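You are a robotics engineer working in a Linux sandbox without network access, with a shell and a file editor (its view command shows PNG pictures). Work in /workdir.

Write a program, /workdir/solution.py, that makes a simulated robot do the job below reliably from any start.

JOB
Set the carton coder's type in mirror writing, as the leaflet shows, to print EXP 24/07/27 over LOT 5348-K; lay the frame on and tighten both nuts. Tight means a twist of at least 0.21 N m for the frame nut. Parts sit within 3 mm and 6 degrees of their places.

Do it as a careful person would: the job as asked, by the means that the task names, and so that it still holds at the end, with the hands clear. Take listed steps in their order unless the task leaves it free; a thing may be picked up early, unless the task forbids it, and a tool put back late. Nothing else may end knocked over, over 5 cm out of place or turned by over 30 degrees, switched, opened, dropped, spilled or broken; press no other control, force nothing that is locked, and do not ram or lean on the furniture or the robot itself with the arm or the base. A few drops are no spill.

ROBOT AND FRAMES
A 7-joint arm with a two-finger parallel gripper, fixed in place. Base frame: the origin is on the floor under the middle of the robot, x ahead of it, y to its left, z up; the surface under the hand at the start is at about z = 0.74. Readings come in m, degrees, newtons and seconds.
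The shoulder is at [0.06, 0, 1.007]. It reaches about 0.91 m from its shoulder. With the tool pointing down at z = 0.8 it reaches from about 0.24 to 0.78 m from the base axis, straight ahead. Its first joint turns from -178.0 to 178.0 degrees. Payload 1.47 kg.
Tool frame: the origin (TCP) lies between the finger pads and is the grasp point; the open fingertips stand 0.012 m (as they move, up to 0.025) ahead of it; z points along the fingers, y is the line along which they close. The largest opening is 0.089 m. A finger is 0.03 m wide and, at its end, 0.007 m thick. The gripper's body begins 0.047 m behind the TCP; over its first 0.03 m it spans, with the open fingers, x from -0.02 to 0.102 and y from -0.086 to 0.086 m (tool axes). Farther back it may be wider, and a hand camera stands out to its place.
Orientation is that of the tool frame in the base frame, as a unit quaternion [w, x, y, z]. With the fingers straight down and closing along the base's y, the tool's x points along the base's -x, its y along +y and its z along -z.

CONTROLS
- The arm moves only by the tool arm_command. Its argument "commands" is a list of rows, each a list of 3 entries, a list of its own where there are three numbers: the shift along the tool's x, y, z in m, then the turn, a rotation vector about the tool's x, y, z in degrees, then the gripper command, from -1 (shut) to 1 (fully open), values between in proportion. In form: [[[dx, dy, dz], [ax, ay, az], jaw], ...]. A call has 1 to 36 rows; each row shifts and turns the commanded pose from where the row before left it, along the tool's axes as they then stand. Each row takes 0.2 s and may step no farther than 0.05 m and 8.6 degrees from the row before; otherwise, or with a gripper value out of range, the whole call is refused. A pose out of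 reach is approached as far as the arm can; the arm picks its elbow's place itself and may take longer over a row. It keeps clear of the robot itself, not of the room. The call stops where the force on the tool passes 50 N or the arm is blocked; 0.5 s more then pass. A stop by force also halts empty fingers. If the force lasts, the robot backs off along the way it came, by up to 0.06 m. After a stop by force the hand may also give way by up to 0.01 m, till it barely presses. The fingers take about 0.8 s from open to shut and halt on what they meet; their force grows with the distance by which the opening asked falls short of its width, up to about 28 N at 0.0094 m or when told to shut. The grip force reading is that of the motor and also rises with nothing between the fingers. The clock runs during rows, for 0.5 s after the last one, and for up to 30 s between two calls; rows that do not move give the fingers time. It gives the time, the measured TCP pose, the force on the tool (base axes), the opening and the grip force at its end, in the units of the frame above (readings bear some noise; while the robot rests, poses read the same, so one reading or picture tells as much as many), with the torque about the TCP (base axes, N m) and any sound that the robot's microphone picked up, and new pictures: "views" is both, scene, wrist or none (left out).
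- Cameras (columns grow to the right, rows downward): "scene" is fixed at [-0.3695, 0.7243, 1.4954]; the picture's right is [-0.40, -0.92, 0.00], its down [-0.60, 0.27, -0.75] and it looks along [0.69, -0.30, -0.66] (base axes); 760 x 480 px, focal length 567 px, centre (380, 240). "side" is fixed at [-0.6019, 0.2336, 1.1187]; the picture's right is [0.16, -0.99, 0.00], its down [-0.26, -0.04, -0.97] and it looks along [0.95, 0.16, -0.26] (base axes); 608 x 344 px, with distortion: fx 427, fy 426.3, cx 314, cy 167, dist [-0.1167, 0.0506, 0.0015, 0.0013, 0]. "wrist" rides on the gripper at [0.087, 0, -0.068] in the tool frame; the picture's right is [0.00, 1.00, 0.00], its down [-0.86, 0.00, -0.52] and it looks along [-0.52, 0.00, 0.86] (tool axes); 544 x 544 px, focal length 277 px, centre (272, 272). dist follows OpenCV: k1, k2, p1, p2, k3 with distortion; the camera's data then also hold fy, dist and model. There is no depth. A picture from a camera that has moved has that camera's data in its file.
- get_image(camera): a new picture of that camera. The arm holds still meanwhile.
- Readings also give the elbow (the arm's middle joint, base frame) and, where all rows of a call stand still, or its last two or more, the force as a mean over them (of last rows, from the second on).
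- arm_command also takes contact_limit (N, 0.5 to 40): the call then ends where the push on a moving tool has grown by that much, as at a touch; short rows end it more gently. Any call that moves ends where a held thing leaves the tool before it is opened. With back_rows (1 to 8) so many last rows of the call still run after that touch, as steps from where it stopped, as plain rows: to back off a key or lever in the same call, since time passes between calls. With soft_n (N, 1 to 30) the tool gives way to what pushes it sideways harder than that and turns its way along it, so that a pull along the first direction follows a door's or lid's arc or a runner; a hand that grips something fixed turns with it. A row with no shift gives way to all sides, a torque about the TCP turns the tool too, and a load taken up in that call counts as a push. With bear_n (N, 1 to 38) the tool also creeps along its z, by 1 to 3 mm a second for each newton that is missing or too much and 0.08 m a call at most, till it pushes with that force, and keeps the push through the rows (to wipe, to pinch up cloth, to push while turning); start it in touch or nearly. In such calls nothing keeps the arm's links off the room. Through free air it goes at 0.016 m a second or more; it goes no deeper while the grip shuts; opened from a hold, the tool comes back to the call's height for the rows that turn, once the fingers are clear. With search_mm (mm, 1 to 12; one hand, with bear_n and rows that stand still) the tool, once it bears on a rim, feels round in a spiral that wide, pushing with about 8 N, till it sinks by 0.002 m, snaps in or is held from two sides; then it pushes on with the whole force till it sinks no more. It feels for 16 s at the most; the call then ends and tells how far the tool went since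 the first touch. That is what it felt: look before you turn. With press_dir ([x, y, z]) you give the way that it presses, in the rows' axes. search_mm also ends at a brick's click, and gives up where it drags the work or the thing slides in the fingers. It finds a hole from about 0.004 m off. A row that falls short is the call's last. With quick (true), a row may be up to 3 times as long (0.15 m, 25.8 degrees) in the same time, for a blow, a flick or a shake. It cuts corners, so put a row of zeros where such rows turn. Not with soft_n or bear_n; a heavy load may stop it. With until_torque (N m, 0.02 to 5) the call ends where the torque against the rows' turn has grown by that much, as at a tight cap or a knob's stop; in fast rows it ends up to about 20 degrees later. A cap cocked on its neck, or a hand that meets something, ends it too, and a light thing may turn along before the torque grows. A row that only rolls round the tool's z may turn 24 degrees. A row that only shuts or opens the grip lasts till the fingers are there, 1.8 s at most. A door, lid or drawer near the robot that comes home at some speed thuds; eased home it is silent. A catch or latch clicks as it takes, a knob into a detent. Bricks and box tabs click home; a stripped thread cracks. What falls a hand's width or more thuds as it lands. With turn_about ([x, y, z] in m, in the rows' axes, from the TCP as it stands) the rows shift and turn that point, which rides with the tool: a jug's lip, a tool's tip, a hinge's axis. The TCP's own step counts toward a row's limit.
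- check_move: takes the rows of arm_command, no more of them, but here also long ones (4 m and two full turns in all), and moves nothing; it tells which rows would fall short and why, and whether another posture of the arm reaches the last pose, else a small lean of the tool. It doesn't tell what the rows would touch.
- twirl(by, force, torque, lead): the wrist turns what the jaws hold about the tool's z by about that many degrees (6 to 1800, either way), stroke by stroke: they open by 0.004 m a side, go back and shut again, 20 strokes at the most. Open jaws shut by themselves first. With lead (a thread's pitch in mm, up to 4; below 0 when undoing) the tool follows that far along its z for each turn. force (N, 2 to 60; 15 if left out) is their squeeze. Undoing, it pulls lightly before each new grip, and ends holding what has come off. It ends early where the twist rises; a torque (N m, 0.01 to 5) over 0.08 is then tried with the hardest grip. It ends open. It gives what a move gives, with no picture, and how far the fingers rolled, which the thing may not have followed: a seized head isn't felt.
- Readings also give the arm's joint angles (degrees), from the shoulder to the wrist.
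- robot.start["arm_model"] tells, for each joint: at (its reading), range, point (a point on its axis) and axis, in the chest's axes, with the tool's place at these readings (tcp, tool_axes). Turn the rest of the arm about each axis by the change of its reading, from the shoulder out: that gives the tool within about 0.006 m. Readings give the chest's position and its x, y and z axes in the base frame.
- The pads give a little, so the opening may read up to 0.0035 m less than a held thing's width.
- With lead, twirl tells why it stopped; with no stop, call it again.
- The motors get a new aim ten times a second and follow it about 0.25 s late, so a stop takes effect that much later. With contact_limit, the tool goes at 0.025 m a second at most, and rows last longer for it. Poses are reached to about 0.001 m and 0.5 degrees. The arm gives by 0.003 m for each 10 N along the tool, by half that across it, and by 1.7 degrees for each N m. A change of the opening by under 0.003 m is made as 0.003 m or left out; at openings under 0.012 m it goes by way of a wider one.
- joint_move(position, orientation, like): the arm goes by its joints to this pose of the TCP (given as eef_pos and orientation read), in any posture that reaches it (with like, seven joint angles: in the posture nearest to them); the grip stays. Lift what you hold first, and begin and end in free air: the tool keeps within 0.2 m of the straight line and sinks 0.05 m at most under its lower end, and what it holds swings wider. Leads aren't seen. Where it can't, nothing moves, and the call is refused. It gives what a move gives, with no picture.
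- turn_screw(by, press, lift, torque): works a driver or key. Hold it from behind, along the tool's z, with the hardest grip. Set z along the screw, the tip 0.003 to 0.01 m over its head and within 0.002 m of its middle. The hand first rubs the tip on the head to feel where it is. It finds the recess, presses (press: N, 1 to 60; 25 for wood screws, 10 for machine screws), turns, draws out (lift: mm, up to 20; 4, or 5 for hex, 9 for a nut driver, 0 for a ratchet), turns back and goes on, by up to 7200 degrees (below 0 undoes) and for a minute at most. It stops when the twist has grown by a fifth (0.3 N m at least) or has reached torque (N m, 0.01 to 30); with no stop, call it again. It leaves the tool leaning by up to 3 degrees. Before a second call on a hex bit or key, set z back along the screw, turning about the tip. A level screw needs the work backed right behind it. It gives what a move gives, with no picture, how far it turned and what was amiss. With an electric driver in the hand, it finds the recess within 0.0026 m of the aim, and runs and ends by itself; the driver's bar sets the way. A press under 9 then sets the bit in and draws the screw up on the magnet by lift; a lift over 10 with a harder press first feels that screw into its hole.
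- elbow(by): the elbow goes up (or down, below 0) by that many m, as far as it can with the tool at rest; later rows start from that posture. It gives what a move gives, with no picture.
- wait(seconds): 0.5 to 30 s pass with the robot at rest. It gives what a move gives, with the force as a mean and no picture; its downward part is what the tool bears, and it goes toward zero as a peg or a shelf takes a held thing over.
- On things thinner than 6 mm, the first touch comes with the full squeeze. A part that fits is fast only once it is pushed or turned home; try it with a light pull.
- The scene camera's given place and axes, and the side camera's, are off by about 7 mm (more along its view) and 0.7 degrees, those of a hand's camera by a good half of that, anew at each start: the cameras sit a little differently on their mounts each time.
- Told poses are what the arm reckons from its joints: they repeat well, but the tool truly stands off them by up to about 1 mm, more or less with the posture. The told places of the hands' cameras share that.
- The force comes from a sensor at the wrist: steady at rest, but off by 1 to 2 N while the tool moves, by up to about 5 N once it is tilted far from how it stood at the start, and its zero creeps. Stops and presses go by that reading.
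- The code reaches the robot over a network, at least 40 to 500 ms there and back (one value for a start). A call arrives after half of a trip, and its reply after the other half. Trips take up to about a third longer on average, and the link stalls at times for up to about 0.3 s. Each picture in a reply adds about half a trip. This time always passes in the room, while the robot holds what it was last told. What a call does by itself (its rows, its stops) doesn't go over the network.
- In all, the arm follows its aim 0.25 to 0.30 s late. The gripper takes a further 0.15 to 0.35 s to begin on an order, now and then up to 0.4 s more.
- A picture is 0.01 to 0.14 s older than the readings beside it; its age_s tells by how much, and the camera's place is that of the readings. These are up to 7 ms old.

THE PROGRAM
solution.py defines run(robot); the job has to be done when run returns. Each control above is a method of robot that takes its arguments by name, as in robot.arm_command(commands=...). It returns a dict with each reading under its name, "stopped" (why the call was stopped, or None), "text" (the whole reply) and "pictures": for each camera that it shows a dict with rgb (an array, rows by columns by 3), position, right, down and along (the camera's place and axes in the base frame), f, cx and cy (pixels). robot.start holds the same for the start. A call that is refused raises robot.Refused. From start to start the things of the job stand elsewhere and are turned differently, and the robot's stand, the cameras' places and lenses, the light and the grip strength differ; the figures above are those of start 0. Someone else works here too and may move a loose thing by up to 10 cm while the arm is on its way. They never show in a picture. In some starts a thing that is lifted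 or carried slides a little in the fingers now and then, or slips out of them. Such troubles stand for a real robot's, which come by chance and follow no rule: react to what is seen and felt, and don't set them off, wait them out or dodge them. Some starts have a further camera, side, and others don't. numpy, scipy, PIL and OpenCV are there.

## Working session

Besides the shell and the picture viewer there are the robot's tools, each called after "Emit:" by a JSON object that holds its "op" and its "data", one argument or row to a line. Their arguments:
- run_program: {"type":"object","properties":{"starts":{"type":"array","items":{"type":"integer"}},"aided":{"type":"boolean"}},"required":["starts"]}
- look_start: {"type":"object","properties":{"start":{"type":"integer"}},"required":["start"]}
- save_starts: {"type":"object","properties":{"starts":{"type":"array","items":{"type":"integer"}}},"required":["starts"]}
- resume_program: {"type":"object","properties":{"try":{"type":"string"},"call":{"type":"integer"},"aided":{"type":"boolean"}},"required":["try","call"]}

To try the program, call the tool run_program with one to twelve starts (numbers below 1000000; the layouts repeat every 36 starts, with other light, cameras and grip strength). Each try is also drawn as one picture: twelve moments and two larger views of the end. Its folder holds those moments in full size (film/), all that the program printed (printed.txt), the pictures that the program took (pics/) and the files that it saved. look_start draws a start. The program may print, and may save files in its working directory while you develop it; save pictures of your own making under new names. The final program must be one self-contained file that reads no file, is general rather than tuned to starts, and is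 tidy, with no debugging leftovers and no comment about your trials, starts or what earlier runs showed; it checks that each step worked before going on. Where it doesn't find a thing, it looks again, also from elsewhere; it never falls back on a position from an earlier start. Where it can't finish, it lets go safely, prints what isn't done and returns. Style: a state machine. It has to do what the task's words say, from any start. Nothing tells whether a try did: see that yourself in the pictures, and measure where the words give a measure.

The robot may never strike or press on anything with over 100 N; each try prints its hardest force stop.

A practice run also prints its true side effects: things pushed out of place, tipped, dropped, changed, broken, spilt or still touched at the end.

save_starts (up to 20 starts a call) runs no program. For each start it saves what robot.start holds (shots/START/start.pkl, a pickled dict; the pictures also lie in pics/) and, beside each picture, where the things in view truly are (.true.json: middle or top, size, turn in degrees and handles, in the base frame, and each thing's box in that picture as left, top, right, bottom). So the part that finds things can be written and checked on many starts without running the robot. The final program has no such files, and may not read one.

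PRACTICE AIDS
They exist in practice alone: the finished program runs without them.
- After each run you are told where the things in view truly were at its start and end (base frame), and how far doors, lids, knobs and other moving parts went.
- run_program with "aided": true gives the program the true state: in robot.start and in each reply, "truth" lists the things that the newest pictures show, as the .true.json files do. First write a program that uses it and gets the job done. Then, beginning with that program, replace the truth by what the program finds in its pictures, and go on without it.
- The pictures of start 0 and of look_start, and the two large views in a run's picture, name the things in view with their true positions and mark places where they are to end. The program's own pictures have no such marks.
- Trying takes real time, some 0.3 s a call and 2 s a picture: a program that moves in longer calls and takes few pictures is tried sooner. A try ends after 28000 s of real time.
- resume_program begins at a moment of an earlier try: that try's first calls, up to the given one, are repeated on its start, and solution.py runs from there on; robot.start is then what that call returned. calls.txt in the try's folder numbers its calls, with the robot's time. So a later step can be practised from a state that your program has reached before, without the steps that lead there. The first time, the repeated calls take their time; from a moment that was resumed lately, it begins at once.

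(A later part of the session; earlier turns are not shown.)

```bash
cd /workdir && ls -la . src tmp runs && cat build.sh
```

```text
.:
total 72
drwxr-xr-x  9 agent agent  4096 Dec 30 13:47 .
drwxr-xr-x 22 root  root   4096 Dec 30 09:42 ..
drwxr-xr-x  2 agent agent  4096 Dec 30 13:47 __pycache__
-rwxr-xr-x  1 agent agent   219 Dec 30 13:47 build.sh
drwxr-xr-x  2 agent agent  4096 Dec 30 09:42 pics
drwxr-xr-x  8 agent agent  4096 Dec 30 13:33 runs
drwxr-xr-x 38 agent agent  4096 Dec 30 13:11 shots
-rw-r--r--  1 agent agent 27441 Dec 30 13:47 solution.py
drwxr-xr-x  2 agent agent  4096 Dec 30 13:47 src
drwxr-xr-x  3 agent agent  4096 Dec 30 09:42 start0
drwxr-xr-x  2 agent agent  4096 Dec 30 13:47 tmp

runs:
total 32
drwxr-xr-x 8 agent agent 4096 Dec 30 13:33 .
drwxr-xr-x 9 agent agent 4096 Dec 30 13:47 ..
drwxr-xr-x 3 agent agent 4096 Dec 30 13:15 003_start6
drwxr-xr-x 4 agent agent 4096 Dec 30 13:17 004_start0
drwxr-xr-x 4 agent agent 4096 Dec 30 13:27 005_start0
drwxr-xr-x 4 agent agent 4096 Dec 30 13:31 006_start0
drwxr-xr-x 4 agent agent 4096 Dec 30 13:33 007_start0
drwxr-xr-x 4 agent agent 4096 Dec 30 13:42 008_start0

src:
total 48
drwxr-xr-x 2 agent agent  4096 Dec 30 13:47 .
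drwxr-xr-x 9 agent agent  4096 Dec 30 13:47 ..
-rw-r--r-- 1 agent agent  5187 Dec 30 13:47 1_base.py
-rw-r--r-- 1 agent agent 12474 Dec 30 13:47 2_picture.py
-rw-r--r-- 1 agent agent  3095 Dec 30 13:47 3_holder.py
-rw-r--r-- 1 agent agent  4816 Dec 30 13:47 6_arm.py
-rw-r--r-- 1 agent agent  1869 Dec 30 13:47 collect.py

tmp:
total 4040
drwxr-xr-x 2 agent agent    4096 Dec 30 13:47 .
drwxr-xr-x 9 agent agent    4096 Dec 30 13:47 ..
-rw-r--r-- 1 agent agent    2438 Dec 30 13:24 ba.py
-rw-r--r-- 1 agent agent     602 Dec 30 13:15 bp.py
-rw-r--r-- 1 agent agent     563 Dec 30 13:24 grid.py
-rw-r--r-- 1 agent agent    2559 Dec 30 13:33 lib0.py
-rw-r--r-- 1 agent agent 1651223 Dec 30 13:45 m1.png
-rw-r--r-- 1 agent agent 2410385 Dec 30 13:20 m2.png
-rw-r--r-- 1 agent agent     586 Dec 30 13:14 mont.py
-rw-r--r-- 1 agent agent     724 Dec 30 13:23 ortho.py
-rw-r--r-- 1 agent agent     219 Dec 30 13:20 rect.py
-rw-r--r-- 1 agent agent   25572 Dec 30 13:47 sol.py
-rw-r--r-- 1 agent agent     176 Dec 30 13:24 x0.npy
#!/bin/bash
cd /workdir
cat src/[0-9]_*.py > tmp/sol.py
if [ "$1" = final ]; then cp tmp/sol.py solution.py; else cat tmp/sol.py src/${1:-dev}.py > solution.py; fi
python3 -m py_compile solution.py && wc -l solution.py
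```

```bash
cd /workdir && cat src/1_base.py src/2_picture.py
```

```text
"""Sets the carton coder's type in mirror writing, lays the frame on and tightens both nuts.

The program is a state machine (class Job). All parts are found in the pictures of the wrist
camera, which is first calibrated on the type holder. Lengths are in m and angles in degrees;
a pose is a 4 x 4 matrix in the base frame.
"""
from dataclasses import dataclass

import cv2
import numpy as np
from scipy.optimize import least_squares
from scipy.spatial.transform import Rotation

# --------------------------------------------------------------------------------------------
# The robot and the parts

BENCH_Z = 0.74
SHOULDER = np.array([0.06, 0.0, 1.007])
ARM_LENGTH = 0.632          # from the shoulder to the wrist, less a reserve
HAND_LENGTH = 0.247         # from the wrist to the TCP, along the tool ...
HAND_OFFSET = 0.076         # ... and across it
CAMERA_IN_TOOL = np.array([0.087, 0.0, -0.068])
FULL_OPENING = 0.089
FINGER_HALF_WIDTH = 0.015

# The holder's frame lies in the middle of its top: x along the rows, y towards the EXP row.
HOLDER_HEIGHT = 0.020
HOLDER_HALF = (0.155, 0.052)
POCKET_PITCH = 0.019
POCKET_DEPTH = 0.008
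ROW_Y = 0.030
STUD_X = 0.135

# A block's frame lies in the middle of its face, x along the line of print.
BLOCK_HEIGHT = 0.0325
BLOCK_DEPTH = 0.018
FOOT_DEPTH = 0.026
FOOT_HEIGHT = 0.008
NARROW, WIDE = 0.015, 0.034
TRAY_FLOOR = 0.004

FRAME_THICKNESS = 0.006
WINDOW_HALF = (0.0963, 0.010)
HANDLE_HALF = (0.035, 0.0035)
HANDLE_HEIGHT = 0.013

NUT_RADIUS = 0.0135
NUT_HEIGHT = 0.016

# The two lines, each set from right to left, as seen from above.
LINES = ((ROW_Y, ("EXP", "2", "4", "/", "0", "7", "/", "2", "7")),
         (-ROW_Y, ("LOT", "5", "3", "4", "8", "-", "K", "blank")))

UP = np.array([0.0, 0.0, 1.0])


def block_width(label):
    return WIDE if len(label) > 1 else NARROW


def pockets():
    """(label, x, y) of every pocket, in the order of setting."""
    result = []
    for y, labels in LINES:
        right = 5 * POCKET_PITCH
        for label in labels:
            span = POCKET_PITCH * (2 if block_width(label) == WIDE else 1)
            result.append((label, right - span / 2, y))
            right -= span
    return result


def tip_reach(opening):
    """How far the fingertips stand ahead of the TCP at this opening."""
    return float(np.interp(opening, (0.0, 0.018, 0.027, 0.044, 0.062, 0.075, 0.089),
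                           (0.024, 0.0248, 0.0246, 0.0235, 0.0205, 0.0169, 0.012)))


# --------------------------------------------------------------------------------------------
# Geometry

def wrap(angle):
    return (angle + 180.0) % 360.0 - 180.0


def turn(vector):
    """The rotation matrix of a rotation vector."""
    return Rotation.from_rotvec(vector, degrees=True).as_matrix()


def turn_vector(matrix):
    return Rotation.from_matrix(matrix[:3, :3]).as_rotvec(degrees=True)


def pose_of(position=(0.0, 0.0, 0.0), axes=np.eye(3)):
    pose = np.eye(4)
    pose[:3, :3], pose[:3, 3] = axes, position
    return pose


def level_pose(x, y, z, yaw=0.0):
    return pose_of((x, y, z), turn((0.0, 0.0, yaw)))


def shifted(pose, shift):
    """The pose moved along the base's axes."""
    return pose_of(pose[:3, 3] + shift, pose[:3, :3])


def inverse(pose):
    return pose_of(-pose[:3, :3].T @ pose[:3, 3], pose[:3, :3].T)


def apply(pose, points):
    return np.asarray(points, float) @ pose[:3, :3].T + pose[:3, 3]


def yaw_of(pose):
    return float(np.degrees(np.arctan2(pose[1, 0], pose[0, 0])))


def direction(yaw):
    return np.array([np.cos(np.radians(yaw)), np.sin(np.radians(yaw)), 0.0])


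def azimuth(point):
    """The direction in which the shoulder sees a point."""
    return float(np.degrees(np.arctan2(point[1] - SHOULDER[1], point[0] - SHOULDER[0])))


def radius(point):
    return float(np.hypot(point[0] - SHOULDER[0], point[1] - SHOULDER[1]))


def apart(a, b):
    """The level distance between two poses."""
    return float(np.linalg.norm(a[:2, 3] - b[:2, 3]))


def tool_axes(heading, lean=0.0):
    """The tool pointing down with its x along the heading, then leaned to point that way."""
    return turn((0.0, 0.0, heading)) @ np.diag([1.0, -1.0, -1.0]) @ turn((0.0, lean, 0.0))


def split_axes(axes):
    """Splits the tool's axes into a heading and the rotation vector that tilts it from plumb."""
    hinge = np.cross(-UP, axes[:3, 2])
    size = np.linalg.norm(hinge)
    tilt = hinge / size * np.degrees(np.arctan2(size, -axes[2, 2])) if size > 1e-9 else np.zeros(3)
    return yaw_of(turn(-tilt) @ axes[:3, :3]), tilt


def within_reach(tool):
    """Whether the arm is long enough for this pose, and neither folded up nor wound up."""
    along = tool[:3, 2]
    wrist = tool[:3, 3] - HAND_LENGTH * along - SHOULDER
    across = np.linalg.norm(wrist - (wrist @ along) * along)
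    length = np.hypot(across - HAND_OFFSET, wrist @ along)
    winding = wrap(split_axes(tool)[0] - azimuth(wrist + SHOULDER))
    return length < ARM_LENGTH and np.hypot(*wrist[:2]) > 0.19 and abs(winding) < 155.0


def box_corners(low, high):
    return np.array([(x, y, z) for x in (low[0], high[0]) for y in (low[1], high[1])
                     for z in (low[2], high[2])])


# --------------------------------------------------------------------------------------------
# Pictures

BENCH_COLOUR = np.array([0.82, 1.0, 0.85], np.float32)


def camera_pose(shot):
    left, _, right = np.linalg.svd(np.column_stack([shot["right"], shot["down"], shot["along"]]))
    return pose_of(shot["position"], left @ right)


def bench_tint(rgb):
    """The colour of the green bench in a picture, or None where too little of it shows."""
    smooth = cv2.blur(rgb, (5, 5))[::4, ::4] + 1.0
    red, green, blue = np.moveaxis(np.log(smooth), 2, 0)
    bench = (green - (red + blue) / 2 > 0.12) & (green - red > 0.1) & (smooth[..., 1] > 40)
    return np.median(smooth[bench], axis=0) if bench.mean() > 0.03 else None


class Picture:
    """A picture with its camera, its colours balanced so that the bench always looks alike."""

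    def __init__(self, shot, tint=None):
        rgb = np.asarray(shot["rgb"], np.float32)
        own = bench_tint(rgb)
        self.tint = next(t for t in (own, tint, BENCH_COLOUR * rgb.mean()) if t is not None)
        self.rgb = (rgb * (BENCH_COLOUR / self.tint)).astype(np.float32)
        self.grey = self.rgb.mean(axis=2)
        logs = np.log(cv2.GaussianBlur(self.rgb, (0, 0), 1.0) + 0.01)
        self.bright = np.exp(logs[..., 1])
        self.red = logs[..., 0] - logs[..., 1]
        self.blue = logs[..., 2] - logs[..., 1]
        self.clear = np.ones(self.grey.shape, np.float32)
        self.focal = np.array([shot["f"], shot.get("fy", shot["f"])])
        self.centre = np.array([shot["cx"], shot["cy"]]) - 0.5
        self.distortion = np.asarray(shot.get("dist", np.zeros(5)), float)
        self.told = camera_pose(shot)

    @property
    def camera(self):
        return self.told

    def project(self, points, camera=None):
        local = apply(inverse(self.camera if camera is None else camera), points)
        flat = np.clip(local[..., :2] / np.maximum(local[..., 2:], 1e-3), -3.0, 3.0)
        if self.distortion.any():
            k1, k2, p1, p2, k3 = self.distortion[:5]
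            x, y = flat[..., 0], flat[..., 1]
            square = x * x + y * y
            bend = np.minimum(square, 2.0)
            scale = 1 + bend * (k1 + bend * (k2 + bend * k3))
            flat = np.stack([x * scale + 2 * p1 * x * y + p2 * (square + 2 * x * x),
                             y * scale + 2 * p2 * x * y + p1 * (square + 2 * y * y)], axis=-1)
        return flat * self.focal + self.centre

    @staticmethod
    def sample(image, pixels):
        return cv2.remap(image, np.asarray(pixels, np.float32), None, cv2.INTER_LINEAR)

    def shows(self, points):
        """For each point, whether it lies in the picture and not behind the hand."""
        return self.sample(self.clear, self.project(np.atleast_2d(points))[None])[0] > 0.99

    def top_view(self, plane, half, step):
        """The pixels that show a grid on the plane's xy; rows run along y, columns along x."""
        return self.project(apply(plane, grid(half, step)))


class WristPicture(Picture):
    """A picture of the hand's camera; its place follows from the tool's and from the mount."""

    def __init__(self, reading, mount, tint=None):
        super().__init__(reading["pictures"]["wrist"], tint)
        self.mount = mount
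        self.tool = pose_of(reading["eef_pos"], self.told[:3, :3] @ mount.told[:3, :3].T)
        self.opening = reading["width"]
        for part in hand_parts(self.opening):
            outline = cv2.convexHull(self.project(apply(self.tool, part)).astype(np.int32))
            cv2.fillConvexPoly(self.clear, outline, 0.0)
        self.clear = cv2.erode(self.clear, np.ones((5, 5)), borderValue=0.0)

    @property
    def camera(self):
        return self.tool @ self.mount.pose


class Mount:
    """Where the wrist camera sits on the tool: as told, and as calibrated."""

    def __init__(self, reading):
        w, x, y, z = reading["orientation"]
        axes = Rotation.from_quat([x, y, z, w]).as_matrix()
        seen = camera_pose(reading["pictures"]["wrist"])
        self.told = pose_of(CAMERA_IN_TOOL, axes.T @ seen[:3, :3])
        self.pose = self.told.copy()


def hand_parts(opening):
    """Convex sets of points that enclose the hand, in the tool's frame."""
    half, tip = opening / 2, tip_reach(opening)
    parts = [box_corners((-0.03, -0.06, -0.11), (0.038, 0.06, -0.0535))]
    for side in (-1.0, 1.0):
        finger = box_corners((-0.015, half, tip - 0.042), (0.015, half + 0.009, tip))
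        link = np.vstack([box_corners((-0.016, half + 0.002, tip - 0.06), (0.016, half + 0.016, tip - 0.022)),
                          box_corners((-0.02, half + 0.004, tip - 0.065), (0.02, half + 0.024, tip - 0.042))])
        lever = np.vstack([link[8:], box_corners((-0.02, 0.012, -0.08), (0.02, 0.075, -0.06))])
        parts += [part * (1.0, side, 1.0) for part in (finger, link, lever)]
    return parts


def grid(half, step):
    """The points of a level grid round the origin, with an odd count each way."""
    xs, ys = (np.arange(-round(h / step), round(h / step) + 1) * step for h in half)
    x, y = np.meshgrid(xs, ys)
    return np.stack([x, y, np.zeros_like(x)], axis=-1)


def in_rectangle(points, half, soft, middle=(0.0, 0.0)):
    """1 inside the rectangle and 0 outside, with an edge of that width."""
    depth = np.minimum(half[0] - abs(points[..., 0] - middle[0]), half[1] - abs(points[..., 1] - middle[1]))
    return np.clip(depth / soft + 0.5, 0.0, 1.0)


def match_turned(view, step, pattern, extent, yaws):
    """Slides a pattern, given as weights by place, over a top view at each yaw.

    Returns the best score at each place of the view and the yaw that gives it.
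    """
    points = grid((extent, extent), step)
    best, best_yaw = np.full(view.shape, -np.inf, np.float32), np.zeros(view.shape, np.float32)
    for yaw in yaws:
        kernel = pattern(points @ turn((0.0, 0.0, yaw))).astype(np.float32)
        score = cv2.filter2D(view, -1, kernel, borderType=cv2.BORDER_CONSTANT)
        best_yaw[score > best] = yaw
        best = np.maximum(best, score)
    return best, best_yaw


def peaks(score, step, floor, spacing):
    """(x, y, row, column) of the local maxima of a score map, the best first."""
    size = 2 * round(spacing / step) + 1
    rows, columns = np.nonzero((score >= cv2.dilate(score, np.ones((size, size)))) & (score > floor))
    order = np.argsort(-score[rows, columns])
    return [((c - score.shape[1] // 2) * step, (r - score.shape[0] // 2) * step, r, c)
            for r, c in zip(rows[order], columns[order])]


def contrast(inside, around):
    """Weights that give the mean over one area less the mean over another."""
    return inside / inside.sum() - around / around.sum()


# --------------------------------------------------------------------------------------------
# Fitting a part's edges to pictures

COLOUR, DARKER, BRIGHTER, CREST = range(4)      # what an edge looks like, going outward


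@dataclass
class Edges:
    """Points on a part's edges, in its own frame."""
    points: np.ndarray
    along: np.ndarray
    outward: np.ndarray
    kind: np.ndarray

    @staticmethod
    def line(start, end, outward, kind=COLOUR, spacing=0.003):
        start, end = np.asarray(start, float), np.asarray(end, float)
        length = np.linalg.norm(end - start)
        count = max(2, round(length / spacing))
        points = start + np.outer((np.arange(count) + 0.5) / count, end - start)
        return Edges(points, np.tile((end - start) / length, (count, 1)),
                     np.tile(np.asarray(outward, float), (count, 1)), np.full(count, kind))

    @staticmethod
    def circle(middle, size, kind=COLOUR, count=36):
        outward = np.array([direction(360.0 * i / count) for i in range(count)])
        return Edges(middle + size * outward, np.cross(UP, outward), outward, np.full(count, kind))

    @staticmethod
    def join(parts):
        return Edges(*(np.concatenate([getattr(p, name) for p in parts])
                       for name in ("points", "along", "outward", "kind")))

    def select(self, keep):
        return Edges(self.points[keep], self.along[keep], self.outward[keep], self.kind[keep])


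def trace(picture, pose, edges, reach):
    """Looks across each edge point, up to reach pixels, for where the edge is in the picture.

    Returns the points that were found, their pixels, the edges' normals and weights.
    """
    pixels = picture.project(apply(pose, edges.points))
    along = picture.project(apply(pose, edges.points + 1e-4 * edges.along)) - pixels
    along /= np.linalg.norm(along, axis=1, keepdims=True) + 1e-12
    normal = along[:, ::-1] * (1.0, -1.0)
    outward = picture.project(apply(pose, edges.points + 1e-4 * edges.outward)) - pixels
    normal *= np.where((normal * outward).sum(axis=1) < 0, -1.0, 1.0)[:, None]

    offsets = np.arange(-reach - 2.5, reach + 2.51, 0.5)
    line = pixels[:, None] + offsets[None, :, None] * normal[:, None]
    profile = np.mean([picture.sample(picture.rgb, line + s * along[:, None]) for s in (-2, -1, 0, 1, 2)], axis=0)
    step = profile[:, 6:-2] - profile[:, 2:-6]
    grey = profile.mean(axis=2)
    crest = grey[:, 4:-4] - np.maximum(grey[:, :-8], grey[:, 8:]) / 2 - (grey[:, :-8] + grey[:, 8:]) / 4
    strength = np.choose(edges.kind[:, None], [np.linalg.norm(step, axis=2) / np.sqrt(3),
                                               -step.mean(axis=2), step.mean(axis=2), crest])
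    offsets = offsets[4:-4]
    middle = strength[:, 1:-1]
    is_peak = (middle >= strength[:, :-2]) & (middle >= strength[:, 2:])
    best = 1 + np.argmax(middle * is_peak * np.exp(-0.5 * (offsets[1:-1] / reach) ** 2), axis=1)
    rows = np.arange(len(best))
    before, top, after = (strength[rows, best + k] for k in (-1, 0, 1))
    offset = offsets[best] + np.clip(0.25 * (before - after) / np.minimum(before + after - 2 * top, -1e-9), -0.3, 0.3)
    found = is_peak[rows, best - 1] & (top > 0.035) & (picture.sample(picture.clear, line).min(axis=1) > 0.99)
    return (edges.points[found], (pixels + offset[:, None] * normal)[found], normal[found],
            np.sqrt(np.minimum(top[found] / 0.12, 1.0)))


def nudged(pose, change):
    """The pose moved (mm) and turned (degrees) in its own axes."""
    return pose @ pose_of(change[:3] * 1e-3, turn(change[3:]))


@dataclass
class Fit:
    pose: np.ndarray
    share: float        # of the edge points in view, those that lie on an edge in the picture
    count: int


def fit_edges(pictures, model, pose, freedom, reaches=(4.0, 2.5, 1.5), mount=None):
    """Moves a part's pose until its edges lie on those in the pictures.

    model(pose, picture) gives the edges to look for. freedom is how far off the pose may be in
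    its own axes (mm and degrees; 0 holds an axis fixed). With a mount, that is fitted as well.
    """
    spread = np.array(list(freedom) + ([5.0] * 3 + [0.5] * 3 if mount else [0.0] * 6))
    free = spread > 0
    change, traces, edges = np.zeros(12), [], []

    def misses(values):
        change[free] = values
        part = nudged(pose, change[:6])
        if mount:
            mount.pose = nudged(mount.told, change[6:])
        return np.concatenate([((p.project(apply(part, points)) - pixels) * normal).sum(axis=1)
                               for p, (points, pixels, normal, _) in zip(pictures, traces)])

    def costs(values, weights, scale):
        miss = misses(values)
        return np.append(weights * np.sign(miss) * scale * np.sqrt(np.log1p((miss / scale) ** 2)),
                         values / spread[free])

    for reach in reaches:
        part = nudged(pose, change[:6])
        edges = [model(part, p) for p in pictures]
        edges = [e.select(p.shows(apply(part, e.points))) if len(e.points) else e for e, p in zip(edges, pictures)]
        pictures, edges = ([x for x, e in zip(items, edges) if len(e.points)] for items in (pictures, edges))
        traces = [trace(p, part, e, reach) for p, e in zip(pictures, edges)]
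        if sum(len(t[0]) for t in traces) < 6:
            return Fit(pose, 0.0, 0)
        weights = np.concatenate([t[3] for t in traces])
        solution = least_squares(costs, change[free], args=(weights, reach / 3), method="lm",
                                 xtol=1e-4, ftol=1e-5, max_nfev=150)
        change[free] = solution.x
    count = int((abs(misses(change[free])) < 0.8).sum())
    return Fit(nudged(pose, change[:6]), count / sum(len(e.points) for e in edges), count)
```

```bash
cd /workdir && cat src/3_holder.py src/6_arm.py src/collect.py
```

```text
# --------------------------------------------------------------------------------------------
# The holder

def spot_holder(picture, around, extent, step):
    """The dark blue holder's rough pose, but for a half turn, and how well it matches."""
    plane = pose_of((around[0], around[1], BENCH_Z + HOLDER_HEIGHT))
    pixels = picture.top_view(plane, (extent, extent), step)
    blue = (picture.blue - picture.red > 0.12) & (picture.blue > -0.02) & (picture.bright < 1.0)
    view = picture.sample((blue.astype(np.float32) - 0.4) * picture.clear, pixels)

    def pattern(points):
        inside = in_rectangle(points, HOLDER_HALF, step)
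        return contrast(inside, in_rectangle(points, np.add(HOLDER_HALF, 0.02), step) - inside)

    score, yaw = match_turned(view, step, pattern, 0.19, np.arange(0.0, 180.0, 800 * step))
    x, y, row, column = peaks(score, step, -np.inf, 0.05)[0]
    return plane @ level_pose(x, y, 0.0, yaw[row, column]), float(score[row, column])


def divider(x, y):
    return Edges.line((x, y - 0.011, 0), (x, y + 0.011, 0), (1, 0, 0), CREST)


def holder_edges(pose, picture):
    """The edges of the holder's top that can be told apart from this side."""
    eye = apply(inverse(pose), picture.camera[:3, 3])
    hx, hy = HOLDER_HALF
    rim, inner = [], []
    for s in (-1, 1):
        rim += [Edges.line((-hx + 0.004, s * hy, 0), (hx - 0.004, s * hy, 0), (0, s, 0), BRIGHTER, 0.004),
                Edges.line((s * hx, -hy + 0.004, 0), (s * hx, hy - 0.004, 0), (s, 0, 0), BRIGHTER)]
        inner += [Edges.line((-0.092, s * 0.0157, 0), (0.092, s * 0.0157, 0), (0, s, 0), DARKER, 0.004),
                  Edges.line((-0.092, s * 0.0443, 0), (0.092, s * 0.0443, 0), (0, -s, 0), DARKER, 0.004)]
        inner += [Edges.line((e * 0.0945, s * 0.018, 0), (e * 0.0945, s * 0.042, 0), (-e, 0, 0), DARKER)
                  for e in (-1, 1)]
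    rim = Edges.join(rim)
    facing = ((eye - rim.points) * rim.outward).sum(axis=1) / eye[2]
    rim.kind[facing > 0] = DARKER
    crests = Edges.join([divider(i * POCKET_PITCH, y) for y, first in ((ROW_Y, -4), (-ROW_Y, -3))
                         for i in range(first, 4)])
    return Edges.join([rim.select((facing < 0) | (facing > 0.2)), Edges.join(inner),
                       crests.select(abs(crests.points[:, 0] - eye[0]) < 0.4 * eye[2])])


def holder_outline(pose, picture):
    edges = holder_edges(pose, picture)
    return edges.select((abs(edges.points[:, 0]) > 0.15) | (abs(edges.points[:, 1]) > 0.05))


def right_way_round(pose, pictures):
    """The holder's pose with y towards the row that has only one wide pocket."""
    def ribbed(candidate):
        plane = candidate @ pose_of((-4 * POCKET_PITCH, ROW_Y, -0.002))
        total = 0.0
        for picture in pictures:
            pixels = picture.top_view(plane, (0.005, 0.009), 0.0005)
            if picture.sample(picture.clear, pixels).min() > 0.99:
                total += abs(np.diff(picture.sample(picture.grey, pixels).mean(axis=0), 2)).sum()
        return total
    return max((pose, pose @ level_pose(0, 0, 0, 180)), key=ribbed)


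# --------------------------------------------------------------------------------------------
# The arm

class Arm:
    """Moves the tool through poses, and keeps the last reading and the pose last commanded."""

    MAX_ROWS = 36

    def __init__(self, robot):
        self.robot = robot
        self.mount = Mount(robot.start)
        self.jaw = 1.0
        self.tint = None
        self.note(robot.start, resting=True)

    def note(self, reading, resting=False):
        w, x, y, z = reading["orientation"]
        self.reading = reading
        self.pose = pose_of(reading["eef_pos"], Rotation.from_quat([x, y, z, w]).as_matrix())
        if resting:
            self.aim = self.pose.copy()

    @property
    def opening(self):
        return self.reading["width"]

    def way(self, start, goal, winding, pace):
        """Poses from start to goal, turning the way that the last joint has room for."""
        (first, first_tilt), (last, last_tilt) = split_axes(start), split_axes(goal)
        swing = wrap(last - first)
        expected = winding + wrap(azimuth(goal[:3, 3]) - azimuth(start[:3, 3])) - swing
        if abs(swing) > 20 and abs(expected) > 180:
            swing += 360 * np.sign(expected)
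            expected = wrap(expected)
        shift = goal[:3, 3] - start[:3, 3]
        angle = np.hypot(swing, np.linalg.norm(last_tilt - first_tilt))
        count = int(np.ceil(max(np.linalg.norm(shift) / pace, angle / 7.0, 1.0)))
        poses = [pose_of(start[:3, 3] + t * shift,
                         turn(first_tilt + t * (last_tilt - first_tilt)) @ tool_axes(first + t * swing))
                 for t in np.arange(1, count + 1) / count]
        return poses, expected

    def move(self, *goals, pace=0.04, opening=None, touch=None, rest=0, views=None):
        """Goes through the poses; with touch (N) it stops at a touch. True if it wasn't stopped."""
        if opening is not None:
            self.jaw = float(np.clip(2 * opening / FULL_OPENING - 1, -1.0, 1.0))
        poses, winding = [self.aim], self.reading["joint angles"][6]
        for goal in goals:
            leg, winding = self.way(poses[-1], goal, winding, pace)
            poses += leg
        poses += [poses[-1]] * rest
        steps = [inverse(a) @ b for a, b in zip(poses, poses[1:])]
        rows = [[step[:3, 3].tolist(), turn_vector(step).tolist(), self.jaw] for step in steps]
        for first in range(0, len(rows), self.MAX_ROWS):
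            last = min(first + self.MAX_ROWS, len(rows))
            options = {"contact_limit": touch} if touch else {}
            if views and last == len(rows):
                options["views"] = views
            self.note(self.robot.arm_command(commands=rows[first:last], **options))
            short = "out of reach" in self.reading["text"]
            if self.reading["stopped"] or short:
                light = touch and not short
                self.aim = self.nearest_on(poses[first:last + 1]) if light else self.pose.copy()
                return False
            self.aim = poses[last]
        return True

    def nearest_on(self, poses):
        """The pose on the way through these poses that lies nearest to the tool."""
        options = []
        for a, b in zip(poses, poses[1:]):
            leg = b[:3, 3] - a[:3, 3]
            part = np.clip((self.pose[:3, 3] - a[:3, 3]) @ leg / max(leg @ leg, 1e-12), 0.0, 1.0)
            options.append(shifted(a, part * leg) @ pose_of(axes=turn(part * turn_vector(inverse(a) @ b))))
        return min(options, key=lambda pose: np.linalg.norm(pose[:3, 3] - self.pose[:3, 3]))

    def look(self, *goals, **options):
        """Goes through the poses, comes to rest and takes a picture."""
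        self.move(*goals, rest=2, views="wrist", **options)
        if "wrist" not in self.reading["pictures"]:
            self.move(rest=2, views="wrist")
        picture = WristPicture(self.reading, self.mount, self.tint)
        self.tint = picture.tint
        return picture

    def set_opening(self, opening):
        """Opens or shuts the fingers and waits for them."""
        self.move(opening=opening, rest=1)

    def jump(self, goal):
        """Goes by the joints to a pose in free air, in an upright posture."""
        bearing = azimuth(goal[:3, 3])
        x, y, z, w = Rotation.from_matrix(goal[:3, :3]).as_quat()
        like = [bearing, 10.0, 0.0, 100.0, 0.0, 70.0, wrap(bearing - split_axes(goal)[0])]
        try:
            self.note(self.robot.joint_move(position=goal[:3, 3].tolist(), like=like,
                                            orientation=[float(v) for v in (w, x, y, z)]), resting=True)
        except self.robot.Refused:
            return self.move(goal)
        if not self.reading["stopped"]:
            self.aim = goal.copy()
        return not self.reading["stopped"]

import pickle
def viewpoint(point,height=0.22):
    reach=radius(point); heading=azimuth(point)
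    axes=tool_axes(heading,np.interp(reach,(0.35,0.6),(0.0,28.0)))
    eye=SHOULDER+direction(heading)*np.clip(reach+0.03,0.40,0.8); eye[2]=BENCH_Z+0.033+height
    return pose_of(eye-axes@CAMERA_IN_TOOL,axes)
def run(robot):
    arm=Arm(robot); log=[]
    def look(tag,*g,**k):
        p=arm.look(*g,**k); r=dict(arm.reading); log.append((tag,r))
        if g and np.linalg.norm(arm.pose[:3,3]-g[-1][:3,3])>.002: print('SHORT',tag,r['text'][-300:])
        return p
    log.append(('start',robot.start))
    c=[spot_holder(Picture(s) if n!='wrist' else WristPicture(robot.start,arm.mount),(0.2,0.1),0.9,0.006) for n,s in robot.start['pictures'].items()]
    H,sc=max(c,key=lambda x:x[1])
    arm.jump(viewpoint(H[:3,3],0.3))
    p=look('over')
    H,sc=spot_holder(p,H[:3,3],0.25,0.002)
    if wrap(yaw_of(H)+90-azimuth(H[:3,3]))>90 or wrap(yaw_of(H)+90-azimuth(H[:3,3]))<-90: H=H@level_pose(0,0,0,180)
    y=yaw_of(H)
    look('cal',viewpoint(H[:3,3],0.17))
    for h in (0,90,180): look('cal',pose_of(H[:3,3]+UP*0.1,tool_axes(y+h)))
    for u,v in [(-.25,-.15),(-.45,-.1),(-.45,.06),(-.27,.04),(0,.12),(.27,.04),(.45,.04),(.4,-.12),(.2,-.15),(0,-.15)]:
        look('survey',viewpoint(apply(H,(u,v,0))))
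    T=robot.start['truth']
    rng=np.random.default_rng(int(H[0,3]*1e4))
    arm.move(shifted(arm.aim,-UP*0.0))
    for t in [T[i] for i in rng.permutation(len(T))[:5]]:
        b=np.array([*t['centre'][:2],t['foot_top_z'][1]])
        for h,l in [(t['yaw']+180,0),(t['yaw'],0),(t['yaw']+90,35)]:
            g=pose_of(b+UP*0.055,tool_axes(h,l))
            if within_reach(g):
                arm.move(shifted(arm.aim,UP*(0.9-arm.aim[2,3])),shifted(g,UP*(0.9-g[2,3])),opening=0.04)
                look('hover',g); break
    pickle.dump(log,open('log.pkl','wb'))
```

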